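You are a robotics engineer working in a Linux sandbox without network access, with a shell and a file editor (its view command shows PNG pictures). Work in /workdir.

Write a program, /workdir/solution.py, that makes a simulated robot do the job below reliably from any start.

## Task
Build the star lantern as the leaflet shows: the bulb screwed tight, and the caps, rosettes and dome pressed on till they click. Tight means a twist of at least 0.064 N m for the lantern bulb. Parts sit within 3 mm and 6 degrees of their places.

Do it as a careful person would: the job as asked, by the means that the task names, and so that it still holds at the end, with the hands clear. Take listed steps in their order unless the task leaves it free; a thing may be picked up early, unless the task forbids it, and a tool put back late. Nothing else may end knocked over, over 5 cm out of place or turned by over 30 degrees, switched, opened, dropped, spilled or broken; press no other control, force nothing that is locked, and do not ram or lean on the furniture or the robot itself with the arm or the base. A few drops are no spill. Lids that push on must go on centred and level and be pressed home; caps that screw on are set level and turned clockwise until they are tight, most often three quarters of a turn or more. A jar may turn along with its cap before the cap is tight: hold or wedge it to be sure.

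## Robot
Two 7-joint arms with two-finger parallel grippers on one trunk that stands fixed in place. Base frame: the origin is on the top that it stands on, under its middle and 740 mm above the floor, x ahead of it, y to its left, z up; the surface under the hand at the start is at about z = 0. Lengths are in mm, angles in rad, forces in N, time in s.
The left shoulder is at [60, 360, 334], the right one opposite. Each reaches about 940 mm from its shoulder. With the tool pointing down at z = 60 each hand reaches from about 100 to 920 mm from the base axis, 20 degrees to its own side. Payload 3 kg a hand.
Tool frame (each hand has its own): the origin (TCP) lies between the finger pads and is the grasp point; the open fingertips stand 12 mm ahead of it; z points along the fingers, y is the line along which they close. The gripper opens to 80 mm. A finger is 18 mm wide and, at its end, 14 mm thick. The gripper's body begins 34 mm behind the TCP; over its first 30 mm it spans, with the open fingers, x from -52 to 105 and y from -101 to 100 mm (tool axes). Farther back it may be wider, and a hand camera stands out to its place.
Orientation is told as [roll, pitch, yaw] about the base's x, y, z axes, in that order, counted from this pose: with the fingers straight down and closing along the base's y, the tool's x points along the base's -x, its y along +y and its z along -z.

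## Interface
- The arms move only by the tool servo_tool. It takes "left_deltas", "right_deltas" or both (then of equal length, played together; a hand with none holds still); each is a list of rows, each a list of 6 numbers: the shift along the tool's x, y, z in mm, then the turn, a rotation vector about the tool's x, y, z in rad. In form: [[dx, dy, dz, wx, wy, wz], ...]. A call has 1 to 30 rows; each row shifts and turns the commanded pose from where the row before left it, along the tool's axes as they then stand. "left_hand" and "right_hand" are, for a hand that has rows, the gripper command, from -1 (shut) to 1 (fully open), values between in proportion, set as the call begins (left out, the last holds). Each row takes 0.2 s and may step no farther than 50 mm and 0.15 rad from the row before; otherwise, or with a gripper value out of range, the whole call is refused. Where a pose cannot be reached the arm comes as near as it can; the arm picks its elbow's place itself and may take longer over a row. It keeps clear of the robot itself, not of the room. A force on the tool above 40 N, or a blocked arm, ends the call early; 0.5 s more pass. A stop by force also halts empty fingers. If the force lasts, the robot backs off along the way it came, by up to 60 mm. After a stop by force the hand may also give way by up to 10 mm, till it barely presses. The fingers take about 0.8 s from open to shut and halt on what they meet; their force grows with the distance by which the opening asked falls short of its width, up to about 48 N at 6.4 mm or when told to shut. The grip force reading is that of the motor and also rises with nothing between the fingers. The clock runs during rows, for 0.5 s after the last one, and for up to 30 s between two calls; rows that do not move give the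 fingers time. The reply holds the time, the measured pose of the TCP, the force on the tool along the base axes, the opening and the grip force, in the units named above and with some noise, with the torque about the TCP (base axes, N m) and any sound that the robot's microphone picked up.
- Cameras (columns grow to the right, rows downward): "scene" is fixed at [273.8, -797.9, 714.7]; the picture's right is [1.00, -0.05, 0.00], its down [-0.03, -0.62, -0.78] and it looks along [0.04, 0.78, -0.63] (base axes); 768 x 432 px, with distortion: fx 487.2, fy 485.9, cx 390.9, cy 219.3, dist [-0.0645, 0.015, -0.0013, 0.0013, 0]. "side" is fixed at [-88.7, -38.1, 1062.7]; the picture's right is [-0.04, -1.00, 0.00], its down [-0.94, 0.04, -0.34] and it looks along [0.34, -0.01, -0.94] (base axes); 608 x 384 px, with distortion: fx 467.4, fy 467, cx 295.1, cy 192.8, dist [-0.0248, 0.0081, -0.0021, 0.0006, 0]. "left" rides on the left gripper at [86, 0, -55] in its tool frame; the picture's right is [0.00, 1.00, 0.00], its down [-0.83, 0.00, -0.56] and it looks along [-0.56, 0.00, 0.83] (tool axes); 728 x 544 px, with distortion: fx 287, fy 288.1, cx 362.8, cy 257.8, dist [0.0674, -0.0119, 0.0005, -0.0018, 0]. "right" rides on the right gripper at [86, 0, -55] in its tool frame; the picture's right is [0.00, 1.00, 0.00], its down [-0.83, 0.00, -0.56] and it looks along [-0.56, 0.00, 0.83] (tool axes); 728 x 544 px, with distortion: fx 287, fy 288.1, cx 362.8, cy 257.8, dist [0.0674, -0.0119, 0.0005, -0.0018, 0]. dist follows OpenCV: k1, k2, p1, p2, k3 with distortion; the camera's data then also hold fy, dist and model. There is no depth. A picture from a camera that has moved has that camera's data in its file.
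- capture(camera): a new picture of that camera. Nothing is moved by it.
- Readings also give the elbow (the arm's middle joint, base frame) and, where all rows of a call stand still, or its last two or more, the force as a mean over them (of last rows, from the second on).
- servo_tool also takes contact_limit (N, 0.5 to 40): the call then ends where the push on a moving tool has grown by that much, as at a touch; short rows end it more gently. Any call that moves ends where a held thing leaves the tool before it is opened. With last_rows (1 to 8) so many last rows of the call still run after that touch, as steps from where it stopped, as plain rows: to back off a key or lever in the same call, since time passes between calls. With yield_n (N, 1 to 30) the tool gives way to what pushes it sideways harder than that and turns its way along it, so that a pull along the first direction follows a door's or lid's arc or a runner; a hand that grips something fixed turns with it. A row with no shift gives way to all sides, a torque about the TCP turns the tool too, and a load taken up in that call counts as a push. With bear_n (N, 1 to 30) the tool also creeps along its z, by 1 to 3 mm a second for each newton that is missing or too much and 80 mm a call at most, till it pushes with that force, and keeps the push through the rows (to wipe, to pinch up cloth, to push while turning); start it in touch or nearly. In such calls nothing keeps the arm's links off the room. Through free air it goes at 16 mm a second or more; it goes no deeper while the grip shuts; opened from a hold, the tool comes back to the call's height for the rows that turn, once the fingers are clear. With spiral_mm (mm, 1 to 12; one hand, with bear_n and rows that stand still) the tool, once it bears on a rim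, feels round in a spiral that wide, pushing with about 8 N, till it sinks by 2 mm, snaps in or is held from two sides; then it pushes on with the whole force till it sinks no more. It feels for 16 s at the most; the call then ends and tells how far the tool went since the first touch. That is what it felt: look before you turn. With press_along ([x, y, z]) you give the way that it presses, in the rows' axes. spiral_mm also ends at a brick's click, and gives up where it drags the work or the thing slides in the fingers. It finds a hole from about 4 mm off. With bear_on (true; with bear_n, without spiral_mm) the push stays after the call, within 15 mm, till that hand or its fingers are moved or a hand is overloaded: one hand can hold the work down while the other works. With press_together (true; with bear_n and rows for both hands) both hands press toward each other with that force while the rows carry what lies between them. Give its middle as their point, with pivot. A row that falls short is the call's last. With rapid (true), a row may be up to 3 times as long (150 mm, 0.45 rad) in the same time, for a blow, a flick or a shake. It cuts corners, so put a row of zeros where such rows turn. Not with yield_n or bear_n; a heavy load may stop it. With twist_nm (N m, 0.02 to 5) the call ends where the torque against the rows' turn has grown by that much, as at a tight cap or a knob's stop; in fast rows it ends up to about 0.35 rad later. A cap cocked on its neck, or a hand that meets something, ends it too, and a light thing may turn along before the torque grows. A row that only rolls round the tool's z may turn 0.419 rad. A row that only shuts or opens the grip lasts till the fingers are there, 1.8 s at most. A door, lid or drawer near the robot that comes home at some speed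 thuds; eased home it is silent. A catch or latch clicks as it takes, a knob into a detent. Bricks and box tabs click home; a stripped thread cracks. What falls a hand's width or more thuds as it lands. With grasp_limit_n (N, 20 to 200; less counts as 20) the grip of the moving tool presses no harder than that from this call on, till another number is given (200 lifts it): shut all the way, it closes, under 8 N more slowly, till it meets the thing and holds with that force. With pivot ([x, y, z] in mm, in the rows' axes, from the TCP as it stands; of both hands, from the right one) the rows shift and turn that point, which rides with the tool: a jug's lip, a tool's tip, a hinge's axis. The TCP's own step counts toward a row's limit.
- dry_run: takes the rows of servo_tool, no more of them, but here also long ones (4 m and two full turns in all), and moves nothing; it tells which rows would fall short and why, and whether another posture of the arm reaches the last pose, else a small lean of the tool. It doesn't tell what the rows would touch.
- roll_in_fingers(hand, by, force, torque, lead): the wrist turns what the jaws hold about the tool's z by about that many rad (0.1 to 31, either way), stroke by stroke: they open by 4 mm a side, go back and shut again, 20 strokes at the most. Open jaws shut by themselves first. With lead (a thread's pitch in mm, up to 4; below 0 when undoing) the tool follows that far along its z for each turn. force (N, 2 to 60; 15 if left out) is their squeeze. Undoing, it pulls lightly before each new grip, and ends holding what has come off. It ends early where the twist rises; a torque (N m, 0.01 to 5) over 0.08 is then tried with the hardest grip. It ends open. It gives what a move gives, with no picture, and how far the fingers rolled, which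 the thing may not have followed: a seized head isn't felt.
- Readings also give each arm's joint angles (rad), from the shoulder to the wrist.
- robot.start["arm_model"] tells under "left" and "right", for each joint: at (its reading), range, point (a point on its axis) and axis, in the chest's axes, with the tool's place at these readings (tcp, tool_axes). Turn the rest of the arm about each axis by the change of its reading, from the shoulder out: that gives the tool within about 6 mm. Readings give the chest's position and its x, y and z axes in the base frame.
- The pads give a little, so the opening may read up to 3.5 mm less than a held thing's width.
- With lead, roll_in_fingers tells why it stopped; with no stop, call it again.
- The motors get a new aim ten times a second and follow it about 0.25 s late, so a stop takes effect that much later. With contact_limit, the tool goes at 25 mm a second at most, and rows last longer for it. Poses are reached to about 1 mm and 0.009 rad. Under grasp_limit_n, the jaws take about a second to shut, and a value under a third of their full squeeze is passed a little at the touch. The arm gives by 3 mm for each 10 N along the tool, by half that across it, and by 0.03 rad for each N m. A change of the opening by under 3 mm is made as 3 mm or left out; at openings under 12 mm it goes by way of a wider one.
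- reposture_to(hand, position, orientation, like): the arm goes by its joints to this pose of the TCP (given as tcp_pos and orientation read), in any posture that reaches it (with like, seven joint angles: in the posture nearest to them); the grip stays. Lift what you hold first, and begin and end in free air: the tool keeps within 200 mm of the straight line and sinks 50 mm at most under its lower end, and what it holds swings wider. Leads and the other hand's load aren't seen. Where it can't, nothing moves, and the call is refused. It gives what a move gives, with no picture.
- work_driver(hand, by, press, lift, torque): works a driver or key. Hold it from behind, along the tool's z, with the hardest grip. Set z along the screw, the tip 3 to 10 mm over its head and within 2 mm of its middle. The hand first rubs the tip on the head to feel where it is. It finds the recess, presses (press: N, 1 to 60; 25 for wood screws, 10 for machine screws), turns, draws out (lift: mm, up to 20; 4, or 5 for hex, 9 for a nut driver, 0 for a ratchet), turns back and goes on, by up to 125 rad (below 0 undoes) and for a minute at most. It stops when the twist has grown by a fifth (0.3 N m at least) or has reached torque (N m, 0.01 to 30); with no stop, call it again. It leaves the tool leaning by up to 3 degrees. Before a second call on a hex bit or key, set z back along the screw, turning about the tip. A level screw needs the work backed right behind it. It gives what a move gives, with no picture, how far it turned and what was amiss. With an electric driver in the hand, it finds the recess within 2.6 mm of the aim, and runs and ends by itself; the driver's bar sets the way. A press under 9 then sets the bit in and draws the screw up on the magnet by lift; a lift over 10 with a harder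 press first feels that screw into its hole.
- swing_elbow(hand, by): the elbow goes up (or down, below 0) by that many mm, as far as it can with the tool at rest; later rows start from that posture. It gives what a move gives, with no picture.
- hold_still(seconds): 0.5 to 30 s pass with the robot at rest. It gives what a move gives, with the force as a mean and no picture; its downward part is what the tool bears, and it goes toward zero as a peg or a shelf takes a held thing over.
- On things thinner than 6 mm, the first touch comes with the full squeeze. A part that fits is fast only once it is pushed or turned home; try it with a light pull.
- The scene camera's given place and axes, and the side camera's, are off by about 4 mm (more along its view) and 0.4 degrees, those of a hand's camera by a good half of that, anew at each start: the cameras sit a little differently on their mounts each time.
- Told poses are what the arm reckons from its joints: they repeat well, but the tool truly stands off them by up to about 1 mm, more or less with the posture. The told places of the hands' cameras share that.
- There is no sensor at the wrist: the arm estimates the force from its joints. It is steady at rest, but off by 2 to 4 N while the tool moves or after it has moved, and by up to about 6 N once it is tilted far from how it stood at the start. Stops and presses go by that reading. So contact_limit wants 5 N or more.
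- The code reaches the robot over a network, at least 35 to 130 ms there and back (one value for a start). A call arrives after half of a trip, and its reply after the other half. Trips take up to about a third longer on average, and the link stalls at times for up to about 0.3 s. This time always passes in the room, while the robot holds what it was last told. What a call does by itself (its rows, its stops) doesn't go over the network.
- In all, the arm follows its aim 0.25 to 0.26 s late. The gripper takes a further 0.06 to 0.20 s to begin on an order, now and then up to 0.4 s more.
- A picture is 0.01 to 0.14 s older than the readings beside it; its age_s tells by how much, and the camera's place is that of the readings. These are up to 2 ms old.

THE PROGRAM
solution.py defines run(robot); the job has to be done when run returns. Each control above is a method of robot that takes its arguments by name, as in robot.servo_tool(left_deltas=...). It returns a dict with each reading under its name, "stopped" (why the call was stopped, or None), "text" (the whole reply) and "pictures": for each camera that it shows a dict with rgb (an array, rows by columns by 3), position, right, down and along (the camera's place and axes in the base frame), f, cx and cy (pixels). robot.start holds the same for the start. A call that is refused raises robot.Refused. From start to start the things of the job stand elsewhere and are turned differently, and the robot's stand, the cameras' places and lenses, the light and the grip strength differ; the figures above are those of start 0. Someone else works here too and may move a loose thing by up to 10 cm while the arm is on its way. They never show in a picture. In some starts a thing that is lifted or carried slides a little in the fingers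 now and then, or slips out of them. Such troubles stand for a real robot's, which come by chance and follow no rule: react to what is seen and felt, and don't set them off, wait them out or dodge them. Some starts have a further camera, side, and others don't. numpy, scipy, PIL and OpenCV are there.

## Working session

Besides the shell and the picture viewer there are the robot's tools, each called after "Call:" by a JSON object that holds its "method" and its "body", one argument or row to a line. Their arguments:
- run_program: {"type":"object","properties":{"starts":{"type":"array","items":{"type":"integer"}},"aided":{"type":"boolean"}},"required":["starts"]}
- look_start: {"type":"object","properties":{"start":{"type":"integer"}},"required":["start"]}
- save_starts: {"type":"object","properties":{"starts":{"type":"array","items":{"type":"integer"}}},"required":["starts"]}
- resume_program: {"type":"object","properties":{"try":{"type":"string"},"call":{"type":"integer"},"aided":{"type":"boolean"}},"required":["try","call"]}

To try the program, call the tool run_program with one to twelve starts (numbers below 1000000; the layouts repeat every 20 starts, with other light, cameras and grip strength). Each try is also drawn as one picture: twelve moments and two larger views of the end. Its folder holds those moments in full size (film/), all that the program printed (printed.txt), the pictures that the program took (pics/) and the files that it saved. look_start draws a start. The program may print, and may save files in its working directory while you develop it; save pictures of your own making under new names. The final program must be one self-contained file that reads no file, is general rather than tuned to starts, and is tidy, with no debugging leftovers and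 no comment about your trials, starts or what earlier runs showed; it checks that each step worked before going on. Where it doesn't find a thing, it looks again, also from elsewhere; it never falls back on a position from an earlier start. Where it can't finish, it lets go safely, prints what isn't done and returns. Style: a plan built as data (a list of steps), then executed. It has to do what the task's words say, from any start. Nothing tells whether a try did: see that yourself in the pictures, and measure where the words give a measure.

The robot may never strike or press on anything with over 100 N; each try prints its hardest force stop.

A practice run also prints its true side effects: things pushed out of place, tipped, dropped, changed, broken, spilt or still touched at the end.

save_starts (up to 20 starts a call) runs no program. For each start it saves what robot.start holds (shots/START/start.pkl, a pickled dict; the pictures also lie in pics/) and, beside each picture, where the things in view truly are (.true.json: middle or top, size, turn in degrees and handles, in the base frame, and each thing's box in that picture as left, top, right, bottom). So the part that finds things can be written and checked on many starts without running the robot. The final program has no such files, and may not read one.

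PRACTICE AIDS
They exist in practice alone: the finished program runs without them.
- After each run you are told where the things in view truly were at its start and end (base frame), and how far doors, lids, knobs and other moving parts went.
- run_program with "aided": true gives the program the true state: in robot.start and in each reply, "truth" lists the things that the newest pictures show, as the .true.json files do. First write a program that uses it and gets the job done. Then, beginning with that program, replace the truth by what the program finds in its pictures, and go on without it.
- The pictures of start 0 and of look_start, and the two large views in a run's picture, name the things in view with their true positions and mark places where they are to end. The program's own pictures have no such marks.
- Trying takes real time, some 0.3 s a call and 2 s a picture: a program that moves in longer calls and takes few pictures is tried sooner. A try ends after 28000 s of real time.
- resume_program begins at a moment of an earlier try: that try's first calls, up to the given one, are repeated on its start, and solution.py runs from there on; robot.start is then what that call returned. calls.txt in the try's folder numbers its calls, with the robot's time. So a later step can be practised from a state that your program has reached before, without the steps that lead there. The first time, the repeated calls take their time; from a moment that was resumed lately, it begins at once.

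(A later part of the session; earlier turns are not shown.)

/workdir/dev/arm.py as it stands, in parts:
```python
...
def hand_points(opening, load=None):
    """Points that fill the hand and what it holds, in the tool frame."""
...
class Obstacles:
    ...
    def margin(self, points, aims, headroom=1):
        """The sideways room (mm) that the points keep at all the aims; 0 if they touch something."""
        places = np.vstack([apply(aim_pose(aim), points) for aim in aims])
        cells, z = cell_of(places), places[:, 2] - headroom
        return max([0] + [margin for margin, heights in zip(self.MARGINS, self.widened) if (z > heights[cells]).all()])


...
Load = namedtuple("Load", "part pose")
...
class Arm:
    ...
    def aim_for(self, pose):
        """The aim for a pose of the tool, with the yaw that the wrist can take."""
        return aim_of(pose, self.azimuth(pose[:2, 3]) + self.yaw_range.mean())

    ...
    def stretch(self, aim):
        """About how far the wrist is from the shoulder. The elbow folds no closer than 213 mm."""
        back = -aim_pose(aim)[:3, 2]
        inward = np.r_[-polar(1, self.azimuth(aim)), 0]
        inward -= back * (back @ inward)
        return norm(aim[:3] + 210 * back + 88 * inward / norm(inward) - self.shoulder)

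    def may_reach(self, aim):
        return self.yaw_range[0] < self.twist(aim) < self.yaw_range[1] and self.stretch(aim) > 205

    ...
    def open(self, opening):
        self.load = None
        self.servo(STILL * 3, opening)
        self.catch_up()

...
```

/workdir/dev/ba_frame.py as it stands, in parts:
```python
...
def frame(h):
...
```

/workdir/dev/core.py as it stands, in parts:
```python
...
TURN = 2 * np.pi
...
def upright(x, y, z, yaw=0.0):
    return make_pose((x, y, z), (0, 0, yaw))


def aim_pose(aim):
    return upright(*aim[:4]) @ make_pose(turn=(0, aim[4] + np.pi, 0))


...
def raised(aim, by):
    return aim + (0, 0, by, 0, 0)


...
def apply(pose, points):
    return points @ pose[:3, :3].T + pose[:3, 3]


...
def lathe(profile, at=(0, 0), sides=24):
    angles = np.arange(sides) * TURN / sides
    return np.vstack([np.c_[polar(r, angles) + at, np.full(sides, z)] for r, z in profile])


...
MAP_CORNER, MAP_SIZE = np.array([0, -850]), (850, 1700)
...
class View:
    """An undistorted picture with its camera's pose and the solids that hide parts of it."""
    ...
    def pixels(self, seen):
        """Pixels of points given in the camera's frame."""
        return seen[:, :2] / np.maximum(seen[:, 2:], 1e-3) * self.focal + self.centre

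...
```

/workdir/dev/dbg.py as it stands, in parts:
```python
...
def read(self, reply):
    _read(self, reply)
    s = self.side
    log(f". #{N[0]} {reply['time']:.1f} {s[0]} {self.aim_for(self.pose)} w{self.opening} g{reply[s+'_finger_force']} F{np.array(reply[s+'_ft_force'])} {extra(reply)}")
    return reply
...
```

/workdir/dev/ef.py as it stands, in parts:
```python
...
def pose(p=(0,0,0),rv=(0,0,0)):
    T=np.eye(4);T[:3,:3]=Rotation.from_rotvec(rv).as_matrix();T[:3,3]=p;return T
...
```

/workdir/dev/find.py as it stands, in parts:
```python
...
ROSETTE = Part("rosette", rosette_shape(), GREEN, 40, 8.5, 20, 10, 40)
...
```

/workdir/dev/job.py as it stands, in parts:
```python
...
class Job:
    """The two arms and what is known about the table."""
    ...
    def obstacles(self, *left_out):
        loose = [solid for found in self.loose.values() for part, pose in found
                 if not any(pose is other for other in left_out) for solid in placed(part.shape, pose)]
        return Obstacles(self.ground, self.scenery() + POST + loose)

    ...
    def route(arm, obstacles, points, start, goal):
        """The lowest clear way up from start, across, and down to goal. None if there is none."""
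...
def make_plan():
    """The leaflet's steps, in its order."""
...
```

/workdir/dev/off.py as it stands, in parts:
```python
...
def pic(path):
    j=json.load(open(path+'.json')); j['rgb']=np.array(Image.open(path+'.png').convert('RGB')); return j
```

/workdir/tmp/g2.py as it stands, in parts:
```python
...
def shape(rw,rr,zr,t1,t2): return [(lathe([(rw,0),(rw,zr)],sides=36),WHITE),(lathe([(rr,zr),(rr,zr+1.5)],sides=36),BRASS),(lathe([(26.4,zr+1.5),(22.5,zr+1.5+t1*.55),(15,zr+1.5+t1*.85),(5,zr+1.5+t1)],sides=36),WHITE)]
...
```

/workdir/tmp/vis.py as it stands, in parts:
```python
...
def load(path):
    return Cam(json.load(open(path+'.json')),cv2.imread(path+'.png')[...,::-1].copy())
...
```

```bash
cd /workdir && cat dev/job.py; cat dev/dbg.py; cat mk.sh lg.sh
```

```text
# --------------------------------------------------------------------------- the job

# seat: the part's pose on the frame. clear: how far over its seat it is free of everything.
# side: the arm that fetches it. fasten: what is done once it has been lowered to its seat.
Step = namedtuple("Step", "name part seat clear side fasten")

ATTEMPTS = 10
LEANS = np.radians([0, 12, 22, 30, 36, 42, 48])
STEEPEST_SEATING = np.radians(37)
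MARGIN_COSTS = {2: 1.2, 5: .4, 9: 0}
FINGER_PLAY = 11


class Job:
    """The two arms and what is known about the table."""

    def __init__(self, robot):
        self.robot = robot
        self.arms = {side: Arm(robot, side) for side in ("right", "left")}
        self.frame = self.ground = None
        self.leaflet, self.done, self.failed_grasps = [], [], []
        self.loose = {side: [] for side in self.arms}

    # What is where

    def lantern(self):
        """The frame with the parts that are on it."""
        solids = FRAME + [solid for step in self.done for solid in placed(step.part.shape, step.seat)]
        return placed(solids, self.frame)

    def scenery(self):
        return self.lantern() + placed(LOOP, self.frame) + self.leaflet

    def obstacles(self, *left_out):
        loose = [solid for found in self.loose.values() for part, pose in found
                 if not any(pose is other for other in left_out) for solid in placed(part.shape, pose)]
        return Obstacles(self.ground, self.scenery() + POST + loose)

    def follow_frame(self, view, hiding=(), search=False):
        """Brings the frame's pose up to date. With search, it may have been moved far."""
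        pose = fit_frame([view], self.frame, self.lantern()[len(FRAME):] + list(hiding))
        if pose is None and search:
            pose = find_frame(view, hiding)
            if pose is not None:
                turned = turn_to_loop([view], pose)
                change = yaw_of(self.frame) - yaw_of(pose)
                pose = pose @ upright(0, 0, 0, change - wrap(change, TURN / 5)) if turned is None else turned
        if pose is not None:
            self.frame = pose
        return pose is not None

    @staticmethod
    def lookouts(arm):
        """Aims from which the camera looks straight down, first on the arm's own tray."""
        places = ((420, 280, 0), (400, 60, 0), (400, 470, 0), (520, 330, .3), (330, 160, -.7))
        return [np.array([x, arm.sign * y, 300, arm.sign * yaw, .6]) for x, y, yaw in places]

    def survey(self, arm, lookout):
        self.travel(arm, lookout, opening=None if arm.load else 80)
        view = arm.look()
        frame_seen = self.follow_frame(view, arm.carried(), search=True)
        self.ground = Ground(view, self.scenery() + arm.carried())
        self.loose[arm.side] = find_parts(view, self.ground, self.scenery() + arm.carried())
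        return frame_seen

    def get_bearings(self):
        """Finds the frame, its loop and the leaflet."""
        for arm in self.arms.values():
            arm.go([np.r_[arm.aim[:2], 350, arm.aim[3:]]])
        self.park(self.arms["left"])
        views = []
        for lookouts in zip(*(self.lookouts(arm) for arm in self.arms.values())):
            for arm, lookout in zip(self.arms.values(), lookouts):
                arm.go([lookout], opening=80)
                views.append(arm.look())
                self.park(arm)
            for view in views[::-1]:
                pose = find_frame(view)
                self.frame = None if pose is None else turn_to_loop(views, pose)
                if self.frame is not None:
                    self.leaflet = find_leaflet(views, self.frame)
                    self.ground = Ground(view, self.scenery())
                    return
        raise Setback("the frame and its loop weren't found")

    def calibrate(self, arm):
        """Learns how the camera sits on the hand by looking at the frame from several sides."""
        views = []
        for lookout in self.lookouts(arm):
            if self.survey(arm, lookout):
                break
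        middle = self.frame[:2, 3]
        aims = [[*middle + (60, 0), 250, 0, .3]]
        aims += [[*middle + polar(30, yaw), 115, yaw, 0] for yaw in np.array([0, -1.3, -2.6]) * arm.sign]
        for aim in map(arm.outward, np.array(aims)):
            way = self.route(arm, self.obstacles(), hand_points(80), arm.aim, aim)
            if way and arm.reaches(way):
                arm.go(way)
                views.append(arm.look())
        if len(views) < 2:
            raise Setback("the frame can't be looked at closely")
        flat = upright(*middle, 0, yaw_of(self.frame))
        found = fit(views, FRAME, flat, (5, 5, 0, .003, .003, .1), self.lantern()[len(FRAME):],
                    (9, 9, 6, 4, 3, 3), (3, 3, 3, .005, .005, .005))
        if found.share < .65:
            raise Setback("the frame didn't look the same from all sides")
        self.frame, arm.mount, arm.calibrated = found.pose, found.mount, True

    # Getting about

    @staticmethod
    def route(arm, obstacles, points, start, goal):
        """The lowest clear way up from start, across, and down to goal. None if there is none."""
        for height in (70, 95, 120, 160, 220, 300):
            first, last = (arm.outward(np.r_[aim[:2], max(aim[2], height), aim[3:]]) for aim in (start, goal))
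            across = [arm.outward(aim) for aim in line(first, last)]
            ends = line(start, first, 10) + line(last, goal, 10)
            fine = [aim for pair in zip([first] + across, across) for aim in line(*pair, 12, .08)]
            if obstacles.margin(points, fine, headroom=8) >= 9 and obstacles.margin(points, ends):
                return [first, *across, goal]
        return None

    def travel(self, arm, goal, obstacles=None, opening=None):
        points = hand_points(max(opening or 0, arm.opening), arm.load)
        way = self.route(arm, obstacles or self.obstacles(), points, arm.aim, goal)
        arm.go(way or [arm.outward(np.r_[aim[:2], 320, aim[3:]]) for aim in (arm.aim, goal)] + [goal], opening=opening)

    def park(self, arm):
        goal = np.array([340, arm.sign * 570, 330, 0, 0])
        if norm(arm.aim - goal) > 10:
            if arm.aim[2] < 280:
                self.travel(arm, goal)
            else:
                arm.go([arm.outward(aim) for aim in line(arm.aim, goal)])

    # Choosing a grasp

    @staticmethod
    def grasps(arm, part, pose, obstacles):
        """Aims at which the hand can grip a part, the best first."""
        points, choices = hand_points(part.width + FINGER_PLAY), []
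        for lean in LEANS[:1] if part is BULB else LEANS:
            for yaw in np.arange(0, TURN - .01, TURN / (10 if part is ROSETTE else 20)):
                place = pose[:3, 3] + (0, 0, part.tips + tip_drop(lean))
                aim = arm.aim_for(aim_pose([*place, yaw_of(pose) + yaw, lean]))
                if arm.may_reach(aim) and (lean == 0 or abs(arm.twist(aim)) < 1.25):
                    margin = obstacles.margin(points, [aim])
                    if margin:
                        cramped = max(0, 225 - arm.stretch(aim)) / 20
                        choices.append((3 * lean + .25 * abs(arm.twist(aim)) + MARGIN_COSTS[margin] + cramped, aim))
        return choices

    def seatings(self, arm, step, hold, obstacles):
        """Aims at which a part held so lies on its seat, the best first."""
        points, choices = hand_points(step.part.width + FINGER_PLAY), []
        for yaw in np.arange(step.part.turns) * TURN / step.part.turns:
            aim = arm.aim_for(self.frame @ step.seat @ upright(0, 0, 0, yaw) @ inv(hold))
            natural = aim[4] < .15 or aim[4] < STEEPEST_SEATING and abs(arm.twist(aim)) < 1.25
            if natural and arm.may_reach(aim) and arm.stretch(raised(aim, step.clear)) > 225:
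                margin = obstacles.margin(points, [aim], headroom=.5)
                if margin:
                    choices.append((.25 * abs(arm.twist(aim)) + MARGIN_COSTS[margin], aim))
        return sorted(choices, key=lambda choice: choice[0])

    def choose_grasp(self, arm, part, pose, obstacles, step=None):
        """The best grasp with its way there: if possible, one from which the step's seat can be reached."""
        choices = []
        for cost, aim in self.grasps(arm, part, pose, obstacles):
            cost += sum(norm(aim[:3] - other[:3]) < 20 and norm(aim[3:] - other[3:]) < .4 for other in self.failed_grasps)
            seatings = self.seatings(arm, step, inv(aim_pose(aim)) @ pose, obstacles) if step else []
            choices.append((cost + (seatings[0][0] if seatings else 4), aim))
        points = hand_points(part.width + FINGER_PLAY)
        for _, aim in sorted(choices, key=lambda choice: choice[0])[:40]:
            hover = raised(aim, part.top - part.tips + 6)
            outlook = arm.outward(np.r_[hover[:2] + polar(50 * (aim[4] < .3), aim[3]), 105, aim[3:]])
            ways = [self.route(arm, obstacles, points, *ends) for ends in ((arm.aim, outlook), (outlook, hover))]
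            if all(ways) and arm.reaches(*ways, [aim - (*polar(3, arm.azimuth(aim)), 0, 0, 0)], [hover]):
                return aim, ways
        return None

    # Handling parts

    def find(self, arm, part):
        """The poses of the loose parts of a kind, the easiest to reach first."""
        for lookout in self.lookouts(arm):
            self.survey(arm, lookout)
            poses = [pose for other, pose in self.loose[arm.side] if other is part]
            if poses:
                return sorted(poses, key=lambda pose: -norm(pose[:2, 3] - arm.shoulder[:2]))
        raise Setback("no %s was found" % part.name)

    def pick(self, arm, part, pose, grasp, ways):
        """Takes a part, after two closer looks on the way to it."""
        others = self.scenery() + [solid for other, place in self.loose[arm.side] if place is not pose
                                   for solid in placed(other.shape, place)]
        self.loose[arm.side] = [found for found in self.loose[arm.side] if found[1] is not pose]
        hand, views = inv(pose) @ aim_pose(grasp), []

        def look_again(guess, reaches):
            views.append(arm.look())
            found = fit(views, part.shape, guess, (6, 6, 1, 0, 0, .1 * (part.turns < 20)), others, reaches)
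            if found.share < .5 or coverage(views[-1], part.shape, found.pose, part.paint, others)[0] < .5 * (part.paint != WHITE):
                raise Setback("the %s isn't where it was" % part.name)
            return found.pose

        arm.go(ways[0], opening=part.width + FINGER_PLAY)
        pose = look_again(pose, WIDE_REACHES)
        correction = arm.aim_for(pose @ hand) - grasp
        arm.go([aim + correction for aim in ways[1]], stride=20)
        pose = look_again(pose, WIDE_REACHES[1:])
        grasp = arm.aim_for(pose @ hand)
        self.failed_grasps.append(grasp)
        arm.go([np.r_[grasp[:2], arm.aim[2], grasp[3:]]])
        if arm.lower(grasp[2]) > 2:
            raise Setback("the fingers met something beside the %s" % part.name)
        arm.shut(part.squeeze)
        if abs(arm.opening - part.width) > 3.5:
            raise Setback("the fingers didn't close on the %s" % part.name)
        hold = inv(arm.pose) @ pose
        hold[1, 3] = 0
        arm.load = Load(part, hold)
        arm.go([raised(arm.aim, part.top - part.tips + 6)], stride=10)
        self.failed_grasps.pop()

    def set_down(self, arm):
        """Puts the load on bare table, where the hand can take it again from straight above."""
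        part, hold = arm.load
        obstacles, points = self.obstacles(), hand_points(part.width + FINGER_PLAY)
        room = cv2.distanceTransform(self.ground.bare.astype(np.uint8), cv2.DIST_L2, 5)
        spots = (np.argwhere(room[::10, ::10] > 25) * 10)[:, ::-1] + MAP_CORNER
        spots = spots[np.abs(norm(spots - arm.shoulder[:2], axis=1) - 440) < 130]
        for spot in sorted(spots, key=lambda spot: norm(spot - arm.aim[:2]) - 8 * min(room[cell_of(spot)], 60))[:60]:
            yaw = yaw_of(arm.pose @ hold) + arm.azimuth(spot) - arm.aim[3]
            aim = arm.aim_for(upright(*spot, 0, yaw) @ inv(hold))
            hover = raised(aim, part.top + 6)
            if obstacles.margin(points, [aim]) >= 9 and obstacles.margin(points, [np.r_[aim[:4], 0]]) >= 9:
                way = self.route(arm, obstacles, hand_points(part.width, arm.load), arm.aim, hover)
                if way and arm.reaches(way, [aim]):
                    arm.go(way)
                    arm.lower(aim[2] - 4, limit=6, stride=2)
                    self.release(arm, part)
                    return
        raise Setback("there is no room to put the %s down" % part.name)

    @staticmethod
    def release(arm, part):
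        arm.open(part.width + FINGER_PLAY)
        arm.go([raised(arm.aim, part.top - part.tips + 8)], stride=10)

    def fetch(self, arm, step):
        """Takes a part for the step. A neighbour that is in the hand's way is first put aside."""
        poses = self.find(arm, step.part)
        for pose in poses:
            choice = self.choose_grasp(arm, step.part, pose, self.obstacles(pose), step)
            if choice:
                return self.pick(arm, step.part, pose, *choice)
        neighbours = sorted(self.loose[arm.side], key=lambda found: norm(found[1][:2, 3] - poses[0][:2, 3]))
        for part, pose in neighbours[1:5]:
            if self.choose_grasp(arm, step.part, poses[0], self.obstacles(poses[0], pose)):
                choice = self.choose_grasp(arm, part, pose, self.obstacles(pose))
                if choice:
                    self.pick(arm, part, pose, *choice)
                    return self.set_down(arm)
        raise Setback("the %s can't be gripped where it is" % step.part.name)

    def see_load(self, arm, view):
        """Measures how the load sits in the fingers, which let it slide but not move along their closing."""
        part, pose = arm.load.part, arm.pose @ arm.load.pose
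        grip = upright(*pose[:2, 3], arm.aim[2] - 5, arm.aim[3])
        slack = (1.5, .2, 1.5, .002, .02, .05 * (part.turns < 20))
        found = fit([view], placed(part.shape, inv(grip) @ pose), grip, slack, self.lantern(), WIDE_REACHES)
        if found.share > .6 and found.matched > 15:
            arm.load = Load(part, inv(arm.pose) @ found.pose @ inv(grip) @ pose)

    def seat_aim(self, arm, step):
        """The aim nearest to the hand's yaw at which the load lies on its seat."""
        turns = np.arange(step.part.turns) * TURN / step.part.turns
        aims = [arm.aim_for(self.frame @ step.seat @ upright(0, 0, 0, yaw) @ inv(arm.load.pose)) for yaw in turns]
        return min(aims, key=lambda aim: abs(aim[3] - arm.aim[3]))

    def bring(self, arm, step):
        """Carries the load over its seat. False if the seat can't be reached with this grip."""
        obstacles = self.obstacles()
        for _, aim in self.seatings(arm, step, arm.load.pose, obstacles):
            way = self.route(arm, obstacles, hand_points(arm.opening, arm.load), arm.aim, raised(aim, step.clear))
            if way and arm.reaches(way, [aim]):
                arm.go(way)
                return True
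        return False

    def insert(self, arm, step):
        """Lines the load up by sight and lowers it onto its seat."""
        view = arm.look()
        if not self.follow_frame(view, arm.carried()):
            raise Setback("the frame isn't where it was")
        self.see_load(arm, view)
        goal = self.seat_aim(arm, step)
        arm.go([raised(goal, step.clear)])
        arm.lower(goal[2] - 2, stride=2)

    def height_on_seat(self, arm, step):
        """How far the load stands above its seat. Makes sure by sight that it is in line with the seat."""
        if not self.follow_frame(arm.look(), arm.carried()):
            raise Setback("the frame isn't where it was")
        offset = (inv(self.frame @ step.seat) @ arm.pose @ arm.load.pose)[:3, 3]
        if norm(offset[:2]) > 3:
            raise Setback("the %s missed its seat" % step.name)
        return offset[2]

    def feel_top(self, arm, step, opening=0):
        """Touches the top of the step's part with the fingertips. Returns how much too high it stands."""
        seat = self.frame @ step.seat
        obstacles, points = self.obstacles(), hand_points(opening)
        aims = [arm.aim_for(aim_pose([*seat[:2, 3], seat[2, 3] + step.part.top + 12.3, arm.aim[3] + turn, 0]))
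                for turn in (0, .6, -.6, 1.2, -1.2, 1.8, -1.8)]
        for aim in aims:
            if arm.may_reach(aim) and obstacles.margin(points, [raised(aim, 10)]):
                arm.go([np.r_[arm.aim[:2], max(arm.aim[2], aim[2] + 16), arm.aim[3:]], raised(aim, 16)])
                arm.servo(STILL * 5, opening, grasp_limit_n=20)
                return arm.lower(aim[2] - 4, limit=6, stride=1.5) - 4
        raise Setback("the top of the %s can't be reached" % step.name)

    # Fastening

    def screw(self, arm, step):
        """Turns the bulb in until it is tight."""
        if self.height_on_seat(arm, step) > 10:
            raise Setback("the bulb stands on the socket's rim")
        arm.open(step.part.width + 8)
        if not any(arm.roll(9, BULB_TORQUE) for _ in range(4)):
            raise Setback("the bulb doesn't get tight")
        self.release(arm, step.part)
        self.follow_frame(arm.look(), placed(step.part.shape, self.frame @ step.seat))
        if abs(self.feel_top(arm, step)) > 2.5:
            raise Setback("the bulb isn't down in its socket")
        arm.go([raised(arm.aim, 15)])

    def settle(self, arm, step):
        """Works a star point down between the ribs of its cell."""
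        height = self.height_on_seat(arm, step)
        if height > 20:
            raise Setback("the %s stands on top of its peg" % step.name)
        for _ in range(3):
            if height > 2.5:
                arm.wiggle()
                height = self.height_on_seat(arm, step)
        if height > 2.5:
            raise Setback("the %s rests on the ribs" % step.name)
        self.release(arm, step.part)

    def click(self, arm, step):
        """Presses a part home, first in the grip and then, if need be, with the fingertips."""
        seat_z = (self.frame @ step.seat)[2, 3]
        if arm.clicks == 0:
            self.height_on_seat(arm, step)
            arm.press(24, seat_z + step.part.tips + tip_drop(arm.aim[4]) - 2.5)
        self.release(arm, step.part)
        for force in (30, 45):
            if arm.clicks == 0:
                self.feel_top(arm, step)
                arm.press(force, seat_z + step.part.top + 12 - 3)
                arm.go([raised(arm.aim, 15)])
        if arm.clicks == 0:
            raise Setback("the %s didn't click" % step.name)

    # Carrying out the plan

    def attempt(self, arm, step):
        """One go at a step. False if it only put a part down in a better place."""
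        if not arm.calibrated:
            self.calibrate(arm)
        if arm.load:
            self.survey(arm, self.lookouts(arm)[0])
        else:
            self.fetch(arm, step)
        if not arm.load:
            return False
        if arm.load.part is not step.part or not self.bring(arm, step):
            self.set_down(arm)
            return False
        arm.clicks = 0
        self.insert(arm, step)
        step.fasten(self, arm, step)
        return True

    def back_off(self, arm):
        """Gets the hand away from whatever it was doing."""
        if not arm.load:
            arm.open(min(80, arm.opening + FINGER_PLAY))
        arm.move([raised(arm.aim, 15), arm.outward(raised(arm.aim, 60))], stride=15)

    def carry_out(self, step):
        arm = self.arms[step.side]
        for other in self.arms.values():
            if other is not arm:
                self.park(other)
        self.failed_grasps = []
        for _ in range(ATTEMPTS):
            try:
                if self.attempt(arm, step):
                    self.done.append(step)
                    return True
            except Setback as setback:
                print("%s: %s" % (step.name, setback))
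                self.back_off(arm)
        return False


def make_plan():
    """The leaflet's steps, in its order."""
    def on_peg(radius, fifths, z, yaw=0.0):
        return upright(0, 0, 0, fifths * TURN / 5) @ upright(radius, 0, z, yaw)

    plan = [Step("bulb", BULB, upright(0, 0, FLOOR_Z), 32, "right", Job.screw)]
    plan += [Step(POINTS[k].name, POINTS[k], on_peg(TALL_PEG_RADIUS, k, FLOOR_Z), 35, "left", Job.settle)
             for k in (0, 2, 4, 3, 1)]
    plan += [Step("cap %d" % (k + 1), CAP, on_peg(TALL_PEG_RADIUS, k, FLOOR_Z + 20), 15, "right", Job.click)
             for k in range(5)]
    plan += [Step("rosette %d" % (k + 1), ROSETTE, on_peg(SHORT_PEG_RADIUS, k + .5, FLOOR_Z, TURN / 20), 17, "right",
                  Job.click) for k in range(5)]
    return plan + [Step("dome", DOME, upright(0, 0, FLOOR_Z), 43, "left", Job.click)]


def run(robot):
    plan, job = make_plan(), Job(robot)
    try:
        job.get_bearings()
        for step in plan:
            if not job.carry_out(step):
                break
        for arm in job.arms.values():
            job.park(arm)
    except Setback as setback:
        print(setback)
    missing = [step.name for step in plan[len(job.done):]]
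    print("Not done: " + ", ".join(missing) if missing else "The lantern is built.")


# ---- development helpers
import pickle, re, time, traceback
LOG = open('log.txt', 'w')
np.set_printoptions(precision=2, suppress=True, linewidth=200)
def log(*a): print(re.sub(' +', ' ', ' '.join(map(str, a))).replace('[ ', '[').replace(' ]', ']'), file=LOG, flush=True)
STD = ('time', 'left_', 'right_', 'chest', 'left joints', 'right joints', 'stops so far')
def extra(rep): return ' | '.join(l for l in rep['text'].split('\n') if not l.startswith(STD)).replace('the force on the tool changed by as much as was asked; the commanded pose now lies on the row\'s line, as far along as the tool got', 'TOUCH')
def six(T): return np.r_[T[:3, 3], np.degrees(Rotation.from_matrix(T[:3, :3]).as_rotvec())]
N = [0]
_read = Arm.read
def read(self, reply):
    _read(self, reply)
    s = self.side
    log(f". #{N[0]} {reply['time']:.1f} {s[0]} {self.aim_for(self.pose)} w{self.opening} g{reply[s+'_finger_force']} F{np.array(reply[s+'_ft_force'])} {extra(reply)}")
    return reply
Arm.read = read
_fit = fit
def fit(views, shape, pose, slack, *a, **k):
    r = _fit(views, shape, pose, slack, *a, **k)
    who = sys._getframe(1).f_code.co_name
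    if who not in ('<genexpr>', 'find_parts'):
        log(f"~ #{N[0]} {who} {six(r.pose)} d{six(inv(pose) @ r.pose)} n{r.matched} s{r.share:.2f}")
    return r
import sys
def traced(name, show=lambda self, r, a: ''):
    f = getattr(Job, name); static = isinstance(Job.__dict__[name], staticmethod)
    def g(*a, **k):
        t = time.process_time(); log('>', name, *[x.name for x in a if isinstance(x, (Step, Part))])
        try: r = f(*a, **k)
        except Setback as e: log('! SETBACK', name, e); raise
        x = show(a[0], r, a)
        if x: log('<', name, x, f'cpu{time.process_time()-t:.1f}')
        return r
    setattr(Job, name, staticmethod(g) if static else g)
traced('survey', lambda s, r, a: f"{r} " + ' '.join(f"{p.name[:3]}({T[0,3]:.0f},{T[1,3]:.0f})" for p, T in s.loose[a[1].side]))
traced('choose_grasp', lambda s, r, a: str(r and r[0]))
traced('height_on_seat', lambda s, r, a: str(six(inv(s.frame @ a[2].seat) @ a[1].pose @ a[1].load.pose)))
traced('feel_top', lambda s, r, a: f'{r:.1f}')
traced('calibrate', lambda s, r, a: f'{six(a[1].mount)}')
traced('bring', lambda s, r, a: str(r))
for n in ('pick', 'set_down', 'insert', 'screw', 'settle', 'click', 'carry_out'): traced(n)
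class Counted:
    def __init__(self, robot): self._r = robot
    def __getattr__(self, n):
        f = getattr(self._r, n)
        if n in ('start', 'Refused'): return f
        def g(**k):
            N[0] += 1
            try: r = f(**k)
            except self._r.Refused as e: log('! REFUSED', n, e); raise
            if n == 'dry_run' and 'every row' not in r['text']: log('? dry', r['text'][:140].replace('\n', ' '))
            return r
        return g
_run = run
def run(robot): _run(Counted(robot))
#!/bin/bash
# mk.sh [final|extra.py]
cd /workdir
if [ "$1" = final ]; then cat dev/core.py dev/find.py dev/arm.py dev/job.py > solution.py; else cat dev/core.py dev/find.py dev/arm.py dev/job.py dev/dbg.py $1 > solution.py; fi
python3 -m py_compile solution.py && wc -l solution.py
#!/bin/bash
# lg.sh run [from-regex] [to-regex] : condensed log
f=$(ls -d runs/$1*)/log.txt
awk -v a="$2" -v b="$3" 'a==""||$0~a{p=1} b!=""&&p&&$0~b{exit} p' $f | grep -v "^> \(survey\|choose_grasp\|height_on\|feel_top\|bring\|insert\)" | sed 's/ cpu[0-9.]*//;s/stopped in row [0-9]* ([a-z]* hand): //'
```

```bash
cd /workdir && ./lg.sh 011 "carry_out rosette 3" | cut -c1-260 | head -90
```

```text
> carry_out rosette 3
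. #380 657.0 r [420.3 -280.1 300.6 0. 0.6] w79.9 g0.1 F[-1.1 -0.2 2.] 
~ #381 fit_frame [320.44 -36.26 0.58 -0.2 0.04 0.99] d[-0.27 -0.42 0.14 0.06 0.12 0.13] n519 s0.89
< survey True ros(341,-253) ros(346,-323) ros(354,-393)
< choose_grasp [341.13 -253.11 24.5 0.94 -0.]
> pick rosette
. #383 660.8 r [370.6 -212.4 105.3 0.94 0.] w50.0 g0.0 F[0.4 1.1 1.4] 
~ #384 look_again [341.34 -253.18 3.96 -0. 0. -159.13] d[-0.18 0.13 -0.04 -0. -0. 3.04] n70 s0.70
. #385 663.1 r [341.9 -253. 41.4 0.99 0.] w50.0 g0.0 F[0.2 0.6 0.9] 
~ #386 look_again [341.35 -253.06 3.94 -0. -0. -158.95] d[-0.04 -0.11 -0.02 -0. -0. 0.18] n169 s0.80
. #387 664.2 r [341.9 -253.1 41.4 0.99 0.] w50.0 g0.1 F[0.1 0.6 0.8] 
. #388 666.4 r [341.7 -253.3 24.9 1. 0.] w50.0 g0.1 F[-0.7 1.2 0.7] 
. #389 668.8 r [341.5 -253.4 24.9 0.99 -0.01] w39.1 g40.2 F[-0.2 1.4 0.7] 
. #390 669.9 r [341.3 -253.1 42.1 0.99 -0.01] w39.1 g40.4 F[0. 1. -0.8] 
< bring False
> set_down
. #392 673.1 r [540. -329.7 46.2 0.06 -0.] w39.1 g40.5 F[0. 1.2 0.6] 
. #393 676.7 r [540.2 -329.5 20.7 0.06 -0.] w39.1 g39.6 F[-0.9 1.1 0.7] TOUCH
. #394 678.0 r [540.3 -329.5 20.7 0.06 -0.] w51.1 g0.1 F[-0.8 1.2 0.8] 
. #395 679.2 r [539.5 -329.9 40.4 0.06 -0.] w51.1 g0.0 F[0.1 1.2 -0.4] 
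. #396 681.8 r [419.2 -279.7 300.2 -0. 0.6] w79.9 g0.1 F[-1. -0.6 2.6] 
~ #397 fit_frame [320.3 -35.68 0.76 -0.13 0.18 0.99] d[-0.13 0.58 0.19 0.07 0.14 0.01] n539 s0.91
< survey True ros(346,-323) ros(539,-329) ros(354,-392)
< choose_grasp [539.45 -329.22 20.5 0.08 -0.]
> pick rosette
. #399 685.1 r [589.1 -325.1 104.9 0.08 -0.] w50.9 g0.0 F[-0.1 1.7 0.4] 
~ #400 look_again [540.15 -329.37 -0.38 -0. 0. -176.1] d[-0.68 0.2 -0.38 -0. -0. -0.58] n73 s0.78
. #401 687.4 r [540.2 -329.5 37.6 0.07 -0.] w50.9 g0.0 F[0.3 0.2 1.1] 
~ #402 look_again [540.31 -329.35 -0.29 -0. 0. -176.2] d[-0.17 -0.01 0.1 -0. -0. -0.11] n168 s0.82
. #403 688.5 r [540.2 -329.5 37.7 0.06 -0.] w50.9 g0.1 F[0.6 0.2 1.3] 
. #404 690.6 r [540.5 -329.3 20.7 0.06 -0.] w50.9 g0.0 F[-0.2 0.7 1.1] 
. #405 693.0 r [540.4 -329.3 20.8 0.06 -0.] w39.1 g40.2 F[-0.1 0.3 0.6] 
. #406 694.1 r [540.4 -329. 37.7 0.06 0.] w39.1 g39.2 F[-0.5 0.6 1.] 
< bring False
> set_down
. #408 696.1 r [619.6 -360.1 46.6 0. -0.] w38.3 g36.5 F[0. 0. 0.5] 
. #409 699.4 r [620.1 -359.6 24.2 0. -0.] w38.3 g37.1 F[-0.6 1.4 0.5] TOUCH
. #410 700.8 r [620.1 -359.7 24.2 0. -0.] w51.5 g0.0 F[-0.1 1.2 0.6] 
. #411 701.9 r [619.9 -360.1 43.8 0. -0.] w51.5 g0.1 F[-0.7 0.4 0.] 
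. #412 704.7 r [420.3 -279.7 299.6 -0. 0.6] w79.9 g0.0 F[-0.9 -0.4 1.9] 
~ #413 fit_frame [320.49 -35.74 0.51 -0.13 0.21 1.05] d[0.19 -0.06 -0.25 -0. 0.03 0.06] n537 s0.91
< survey True ros(346,-323) ros(620,-359) ros(354,-393)
< choose_grasp [619.84 -359.31 20.5 0.06 -0.]
> pick rosette
. #415 709.2 r [669.9 -356.5 105.2 0.06 0.] w50.9 g0.1 F[0.3 0.4 0.] 
~ #416 look_again [620.99 -359.73 -0.55 0. -0. 146.58] d[-1.19 -0.27 -0.55 -0. 0. -0.76] n75 s0.80
. #417 711.5 r [620.8 -359.8 37.4 0.05 0.] w50.9 g0.1 F[0.8 1. 0.2] 
~ #418 look_again [621.12 -359.74 -0.35 0. 0. 146.49] d[-0.12 -0.06 0.2 0. -0. -0.09] n176 s0.87
. #419 712.6 r [620.9 -359.9 37.4 0.04 0.] w50.9 g0.1 F[0.8 1.4 0.3] 
. #420 714.8 r [621.4 -360.1 19.7 0.04 0.] w50.9 g0.0 F[0.7 0.4 0.1] 
. #421 717.3 r [621.4 -360.1 19.8 0.04 -0.] w39.1 g39.0 F[0.6 0.3 0.2] 
. #422 718.5 r [621.1 -359.6 36.9 0.04 -0.] w39.1 g38.9 F[0.1 -0.1 0.2] 
< bring False
> set_down
. #424 720.7 r [539.4 -359.9 46. 0. -0.] w39.1 g38.8 F[-0.5 0.5 -0.6] 
. #425 724.3 r [540.9 -360.2 20. -0. -0.] w39.1 g38.9 F[0.1 0.8 0.7] TOUCH
. #426 725.7 r [540.9 -360.2 19.9 -0. -0.] w51.1 g0.1 F[0.2 0.7 0.4] 
. #427 726.8 r [540.1 -360.1 39.5 -0. -0.] w51.1 g0.0 F[0.5 1.4 -0.3] 
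. #428 729.4 r [419.8 -280.2 299.7 0. 0.6] w79.9 g0.0 F[-1.7 -0.4 1.9] 
~ #429 fit_frame [320.28 -35.75 0.24 -0.1 0.24 1.] d[-0.21 -0. -0.27 0.04 0.03 -0.05] n531 s0.91
< survey True ros(345,-323) ros(540,-360) ros(354,-392)
< choose_grasp [539.6 -359.91 20.5 0.02 -0.]
> pick rosette
. #431 732.8 r [589.7 -358.9 105.5 0.01 0.] w50.0 g0.0 F[-0.5 0.7 -0.5] 
~ #432 look_again [540.63 -359.79 -0.54 0. 0. -35.47] d[0.78 0.69 -0.54 0. 0. -0.38] n71 s0.76
. #433 735.0 r [541. -359.9 37.8 0.01 -0.] w50.0 g0.0 F[0.2 0. 0.5] 
~ #434 look_again [540.72 -360.02 -0.24 -0. 0. -35.95] d[0.2 -0.14 0.31 -0. 0. -0.48] n163 s0.81
. #435 736.1 r [541. -360. 37.9 0. -0.] w50.0 g0.1 F[0.5 0. 0.1] 
. #436 738.3 r [540.8 -360.7 20.1 0. -0.] w50.0 g0.1 F[-0.6 1.6 1.4] 
. #437 740.7 r [540.8 -360.7 20.1 0. -0.] w39.1 g40.2 F[-0.6 1.6 1.4] 
. #438 741.9 r [540.2 -360.6 37.6 0. -0.] w39.1 g39.7 F[0.7 1.3 0.3] 
< bring False
> set_down
. #440 743.9 r [620.2 -330.1 46.2 0.06 -0.] w39.1 g40.3 F[-0.6 0.1 0.9] 
. #441 747.7 r [621. -329.7 20.2 0.05 -0.] w39.1 g40.1 F[0. 0.7 0.8] TOUCH
. #442 749.0 r [621. -329.7 20.1 0.06 -0.] w51.1 g0.1 F[0. 0.8 0.5] 
. #443 750.2 r [620.6 -329.4 39.6 0.05 -0.] w51.1 g0.0 F[-0.2 0.4 0.3] 
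. #444 753.0 r [420. -279.9 299.7 0. 0.6] w79.9 g0.1 F[-1.5 -0.9 2.3] 
~ #445 fit_frame [320.28 -35.48 0.46 -0.08 0.24 0.99] d[0. 0.27 0.22 0.01 0. -0.01] n536 s0.91
< survey True dom(271,126) ros(345,-323) ros(619,-329) ros(354,-393)
< choose_grasp [619.42 -329.36 20.5 0.07 -0.]
> pick rosette
. #447 757.2 r [669. -326. 105. 0.07 -0.] w50.0 g0.0 F[0.1 0.9 0.9] 
~ #448 look_again [620.62 -329.82 -0.72 -0. 0. -176.15] d[-1.17 0.54 -0.72 -0. 0. 0.05] n75 s0.80
. #449 759.5 r [621.2 -329.8 37.1 0.07 -0.] w50.0 g0.0 F[0.7 0.3 1.5] 
~ #450 look_again [620.75 -329.56 -0.23 -0. 0. -176.65] d[-0.14 -0.25 0.49 -0. -0. -0.5] n168 s0.82
. #451 760.5 r [621.3 -330. 37.3 0.06 -0.] w50.0 g0.0 F[0.7 0.4 1.4] 
. #452 762.7 r [621.1 -330. 20.1 0.07 -0.] w50.0 g0.0 F[0. 0. 0.3] 
. #453 765.1 r [621.1 -330. 19.9 0.06 -0.] w39.1 g39.4 F[0.9 0.9 0.5] 
. #454 766.2 r [620.5 -329.5 37.4 0.06 -0.] w39.1 g39.1 F[0. 1.9 0.3] 
```

```bash
cd /workdir && cat dev/off.py && cat > tmp/t2.py <<'E'
import sys,pickle,types
src=''.join(open(f'/workdir/dev/{n}.py').read() for n in ('core','find','arm','job'))
exec(src)
exec(open('/workdir/dev/off.py').read().split('\n',0)[0].replace("exec(","0 and exec(")) if 0 else None
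start=pickle.load(open('/workdir/shots/1/start.pkl','rb'))
R=types.SimpleNamespace(start=start)
job=Job(R); plan=make_plan()
job.frame=upright(320.4,-36.3,0,np.radians(1)); job.done=plan[:13]
job.ground=types.SimpleNamespace(heights=np.zeros(MAP_SIZE[::-1],np.float32))
arm=job.arms['right']; step=plan[13]; print(step.name)
ob=job.obstacles()
hold=inv(aim_pose([0,0,20.5,0,0]))@upright(0,0,0,0)
points=hand_points(51)
for yaw in np.arange(10)*TURN/10:
    aim=arm.aim_for(job.frame@step.seat@upright(0,0,0,yaw)@inv(hold))
    print(aim.round(2), arm.may_reach(aim), arm.stretch(raised(aim,17)).round(), ob.margin(points,[aim],headroom=.5))
    arm.load=Load(ROSETTE,hold)
    w=job.route(arm,ob,hand_points(39,arm.load),np.array([540,-330,40,0,0.]),raised(aim,17)); print('   route',w is not None)
E
python3 tmp/t2.py; ./lg.sh 011 "carry_out rosette 1" "carry_out rosette 3" | grep "survey"; ./lg.sh 011 | grep "survey.*yel\|survey.*dom" 
```

```text
import json,sys,os
import numpy as np,cv2
from PIL import Image
def pic(path):
    j=json.load(open(path+'.json')); j['rgb']=np.array(Image.open(path+'.png').convert('RGB')); return j
rosette 3
[234.51 -37.8   35.    -2.81  -0.  ] False 287.0 5
   route True
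[234.51 -37.8   35.    -2.18  -0.  ] True 287.0 0
   route True
[234.51 -37.8   35.    -1.55  -0.  ] True 287.0 5
   route False
[234.51 -37.8   35.    -0.93  -0.  ] True 287.0 0
   route True
[234.51 -37.8   35.    -0.3   -0.  ] True 287.0 0
   route False
[234.51 -37.8   35.     0.33  -0.  ] True 287.0 0
   route False
[234.51 -37.8   35.     0.96  -0.  ] True 287.0 0
   route False
[234.51 -37.8   35.     1.59  -0.  ] True 287.0 5
   route False
[234.51 -37.8   35.     2.22  -0.  ] True 287.0 0
   route True
[234.51 -37.8   35.     2.84  -0.  ] False 287.0 5
   route True
< survey True ros(411,-244) ros(341,-253) ros(419,-314) ros(346,-323) ros(354,-392)
< survey True ros(341,-253) ros(419,-314) ros(345,-323) ros(354,-393)
< survey True dom(317,240) red(402,238) yel(258,380) blu(424,341) ora(240,272) pur(341,364)
< survey True dom(317,243) red(402,242) yel(257,384) blu(424,345) ora(241,274) pur(341,366)
< survey True dom(318,243) yel(257,383) blu(424,344) ora(241,274) pur(341,366)
< survey True dom(318,242) yel(256,384) ora(241,273) pur(341,366)
< survey True dom(319,242) yel(257,384) ora(241,274)
< survey True dom(273,130) yel(256,382) ora(241,274)
< survey True dom(273,130) yel(257,384)
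< survey True dom(273,130) yel(348,491)
< survey True dom(273,130)
< survey True dom(272,125) ros(411,-245) ros(341,-253) ros(419,-315) ros(346,-324) ros(354,-393) cap(277,-254) cap(229,-293) cap(280,-330) cap(236,-374) cap(290,-404)
< survey True dom(271,124) ros(411,-245) ros(341,-253) ros(419,-315) ros(346,-324) ros(354,-393) cap(229,-294) cap(237,-374)
< survey True dom(272,125) ros(411,-245) ros(341,-253) ros(419,-315) ros(345,-323) ros(354,-393) cap(237,-373)
< survey True dom(271,126) ros(345,-323) ros(619,-329) ros(354,-393)
< survey True dom(272,125) ros(346,-323) ros(620,-359) ros(354,-392)
< survey True dom(272,125) ros(346,-323) ros(540,-360) ros(354,-393)
< survey True dom(272,124) ros(346,-323) ros(620,-330) ros(354,-393)
< survey True dom(272,125) ros(346,-323) ros(540,-330) ros(354,-393)
```

```bash
cd /workdir && python3 -c "
import pickle
s=pickle.load(open('shots/1/start.pkl','rb'))
for k in ('left','right'): print(s['arm_model'][k]['range'], s['arm_model'][k]['axis'], s['arm_model'][k]['point'])
"; ls runs/011_start1/film; python3 - <<'E'
import cv2
a=cv2.imread('/workdir/shots/1/pics/000_scene.png')
cv2.imwrite('/workdir/tmp/v.png',cv2.resize(a,None,fx=1.8,fy=1.8,interpolation=cv2.INTER_CUBIC))
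E
```

```text
[[-2.86234, 2.86234], [-1.72788, 1.72788], [-2.86234, 2.86234], [0.10472, 3.03687], [-2.86234, 2.86234], [-0.57596, 3.12414], [-3.64774, 2.07694]] [[0.0, 0.0, -1.0], [0.5355, 0.8445, 0.0], [-0.1961, 0.1243, -0.9727], [0.5901, 0.8072, -0.0158], [-0.6838, 0.5101, 0.5218], [0.5974, 0.802, -0.0012], [0.0004, 0.0012, 1.0]] [[60.0, 360.0, 0.0], [60.0, 360.0, 0.0], [122.0, 320.7, 307.4], [186.6, 273.1, 288.3], [484.6, 52.7, 158.3], [484.6, 52.7, 158.3], [555.1, 0.0, 51.3]]
[[-2.86234, 2.86234], [-1.72788, 1.72788], [-2.86234, 2.86234], [0.10472, 3.03687], [-2.86234, 2.86234], [-0.57596, 3.12414], [-3.64774, 2.07694]] [[0.0, 0.0, 1.0], [0.3868, 0.9222, 0.0], [-0.3674, 0.1541, 0.9172], [0.3645, 0.9312, -0.0104], [0.7334, -0.2939, -0.613], [0.3719, 0.9283, -0.0001], [0.0, -0.0001, -1.0]] [[60.0, -360.0, 0.0], [60.0, -360.0, 0.0], [-56.1, -311.3, 289.9], [14.5, -338.6, 322.7], [343.5, -469.3, 152.5], [343.5, -469.3, 152.5], [425.2, -502.0, 45.5]]
00_0s.png
01_24s.png
02_50s.png
03_160s.png
04_203s.png
05_255s.png
06_320s.png
07_400s.png
08_494s.png
09_611s.png
10_753s.png
11_900s.png
```

View /workdir/tmp/v.png

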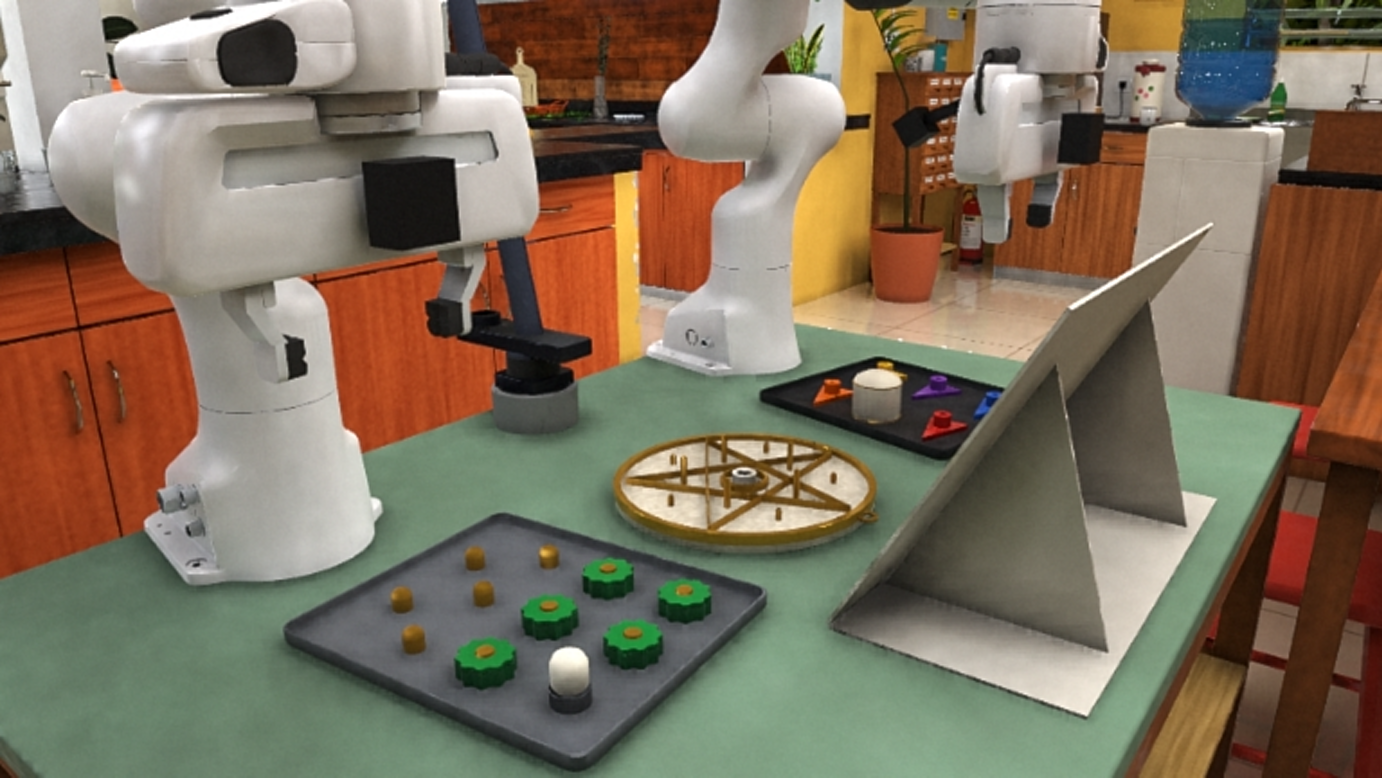

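```bash
cd /workdir && cat > tmp/t3.py <<'E'
exec(''.join(open(f'/workdir/dev/{n}.py').read() for n in ('core','find','arm','job')))
exec(open('/workdir/dev/off.py').read())
import glob
tiles=[]
fs=['shots/1/pics/000_scene']+[f[:-4] for f in sorted(glob.glob('runs/011_start1/pics/*_right.png'))[:6]]
for f in fs:
    v=View(pic(f),np.eye(4)); im=v.rgb.astype(np.uint8).copy()
    def P(p): return v.pixels(apply(inv(v.pose),np.array(p,float)))
    c=P([[60,0,60]])[0]
    if not(0<c[0]<im.shape[1] and 0<c[1]<im.shape[0]): continue
    S=4; x0,y0=int(c[0]-70),int(c[1]-60); M=np.array([[S,0,-S*x0],[0,S,-S*y0]],float)
    im=cv2.warpAffine(im,M,(140*S,120*S),flags=cv2.INTER_CUBIC)
    def L(pts,col): cv2.polylines(im,[((P(pts)-(x0,y0))*S).astype(np.int32)],True,col,1)
    L(lathe([(45,0)],(60,0)),(255,0,0)); L(lathe([(45,40)],(60,0)),(255,0,0))
    L([(0,-30,100),(125,-30,100),(125,30,100),(0,30,100)],(255,255,0))
    tiles.append(im); print(f,v.pose[:3,3])
Image.fromarray(np.hstack(tiles[:3])).save('tmp/v.png')
E
python3 tmp/t3.py
```

```text
shots/1/pics/000_scene [ 823.9 -776.   397. ]
```

View /workdir/tmp/v.png

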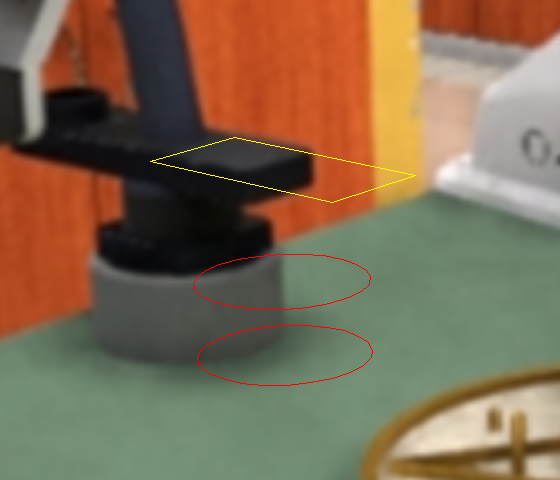

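```bash
cd /workdir && cat > tmp/t3.py <<'E'
exec(''.join(open(f'/workdir/dev/{n}.py').read() for n in ('core','find','arm','job')))
exec(open('/workdir/dev/off.py').read())
import glob
tiles=[]
fs=[f[:-4] for k in range(20) for f in glob.glob(f'shots/{k}/pics/000_s*.png')]
for f in fs:
    v=View(pic(f),np.eye(4)); im=v.rgb.astype(np.uint8).copy()
    def P(p): return v.pixels(apply(inv(v.pose),np.array(p,float)))
    c=P([[20,0,70]])[0]
    if not(20<c[0]<im.shape[1]-20 and 20<c[1]<im.shape[0]-20): continue
    S=3; x0,y0=int(c[0]-60),int(c[1]-55); M=np.array([[S,0,-S*x0],[0,S,-S*y0]],float)
    im=cv2.warpAffine(im,M,(120*S,110*S),flags=cv2.INTER_CUBIC)
    def L(pts,col): cv2.polylines(im,[((P(pts)-(x0,y0))*S).astype(np.int32)],True,col,1)
    L(lathe([(50,0)],(0,0)),(255,0,0)); L(lathe([(50,40)],(0,0)),(255,0,0))
    L([(-80,-30,100),(70,-30,100),(70,30,100),(-80,30,100)],(255,255,0))
    cv2.putText(im,f[6:8]+f[-5:],(3,15),0,.5,(255,255,255))
    tiles.append(im)
print(len(tiles))
tiles=tiles[:12]
Image.fromarray(np.vstack([np.hstack(tiles[k:k+4]) for k in range(0,len(tiles)//4*4,4)])).save('tmp/v.png')
E
python3 tmp/t3.py
```

```text
40
```

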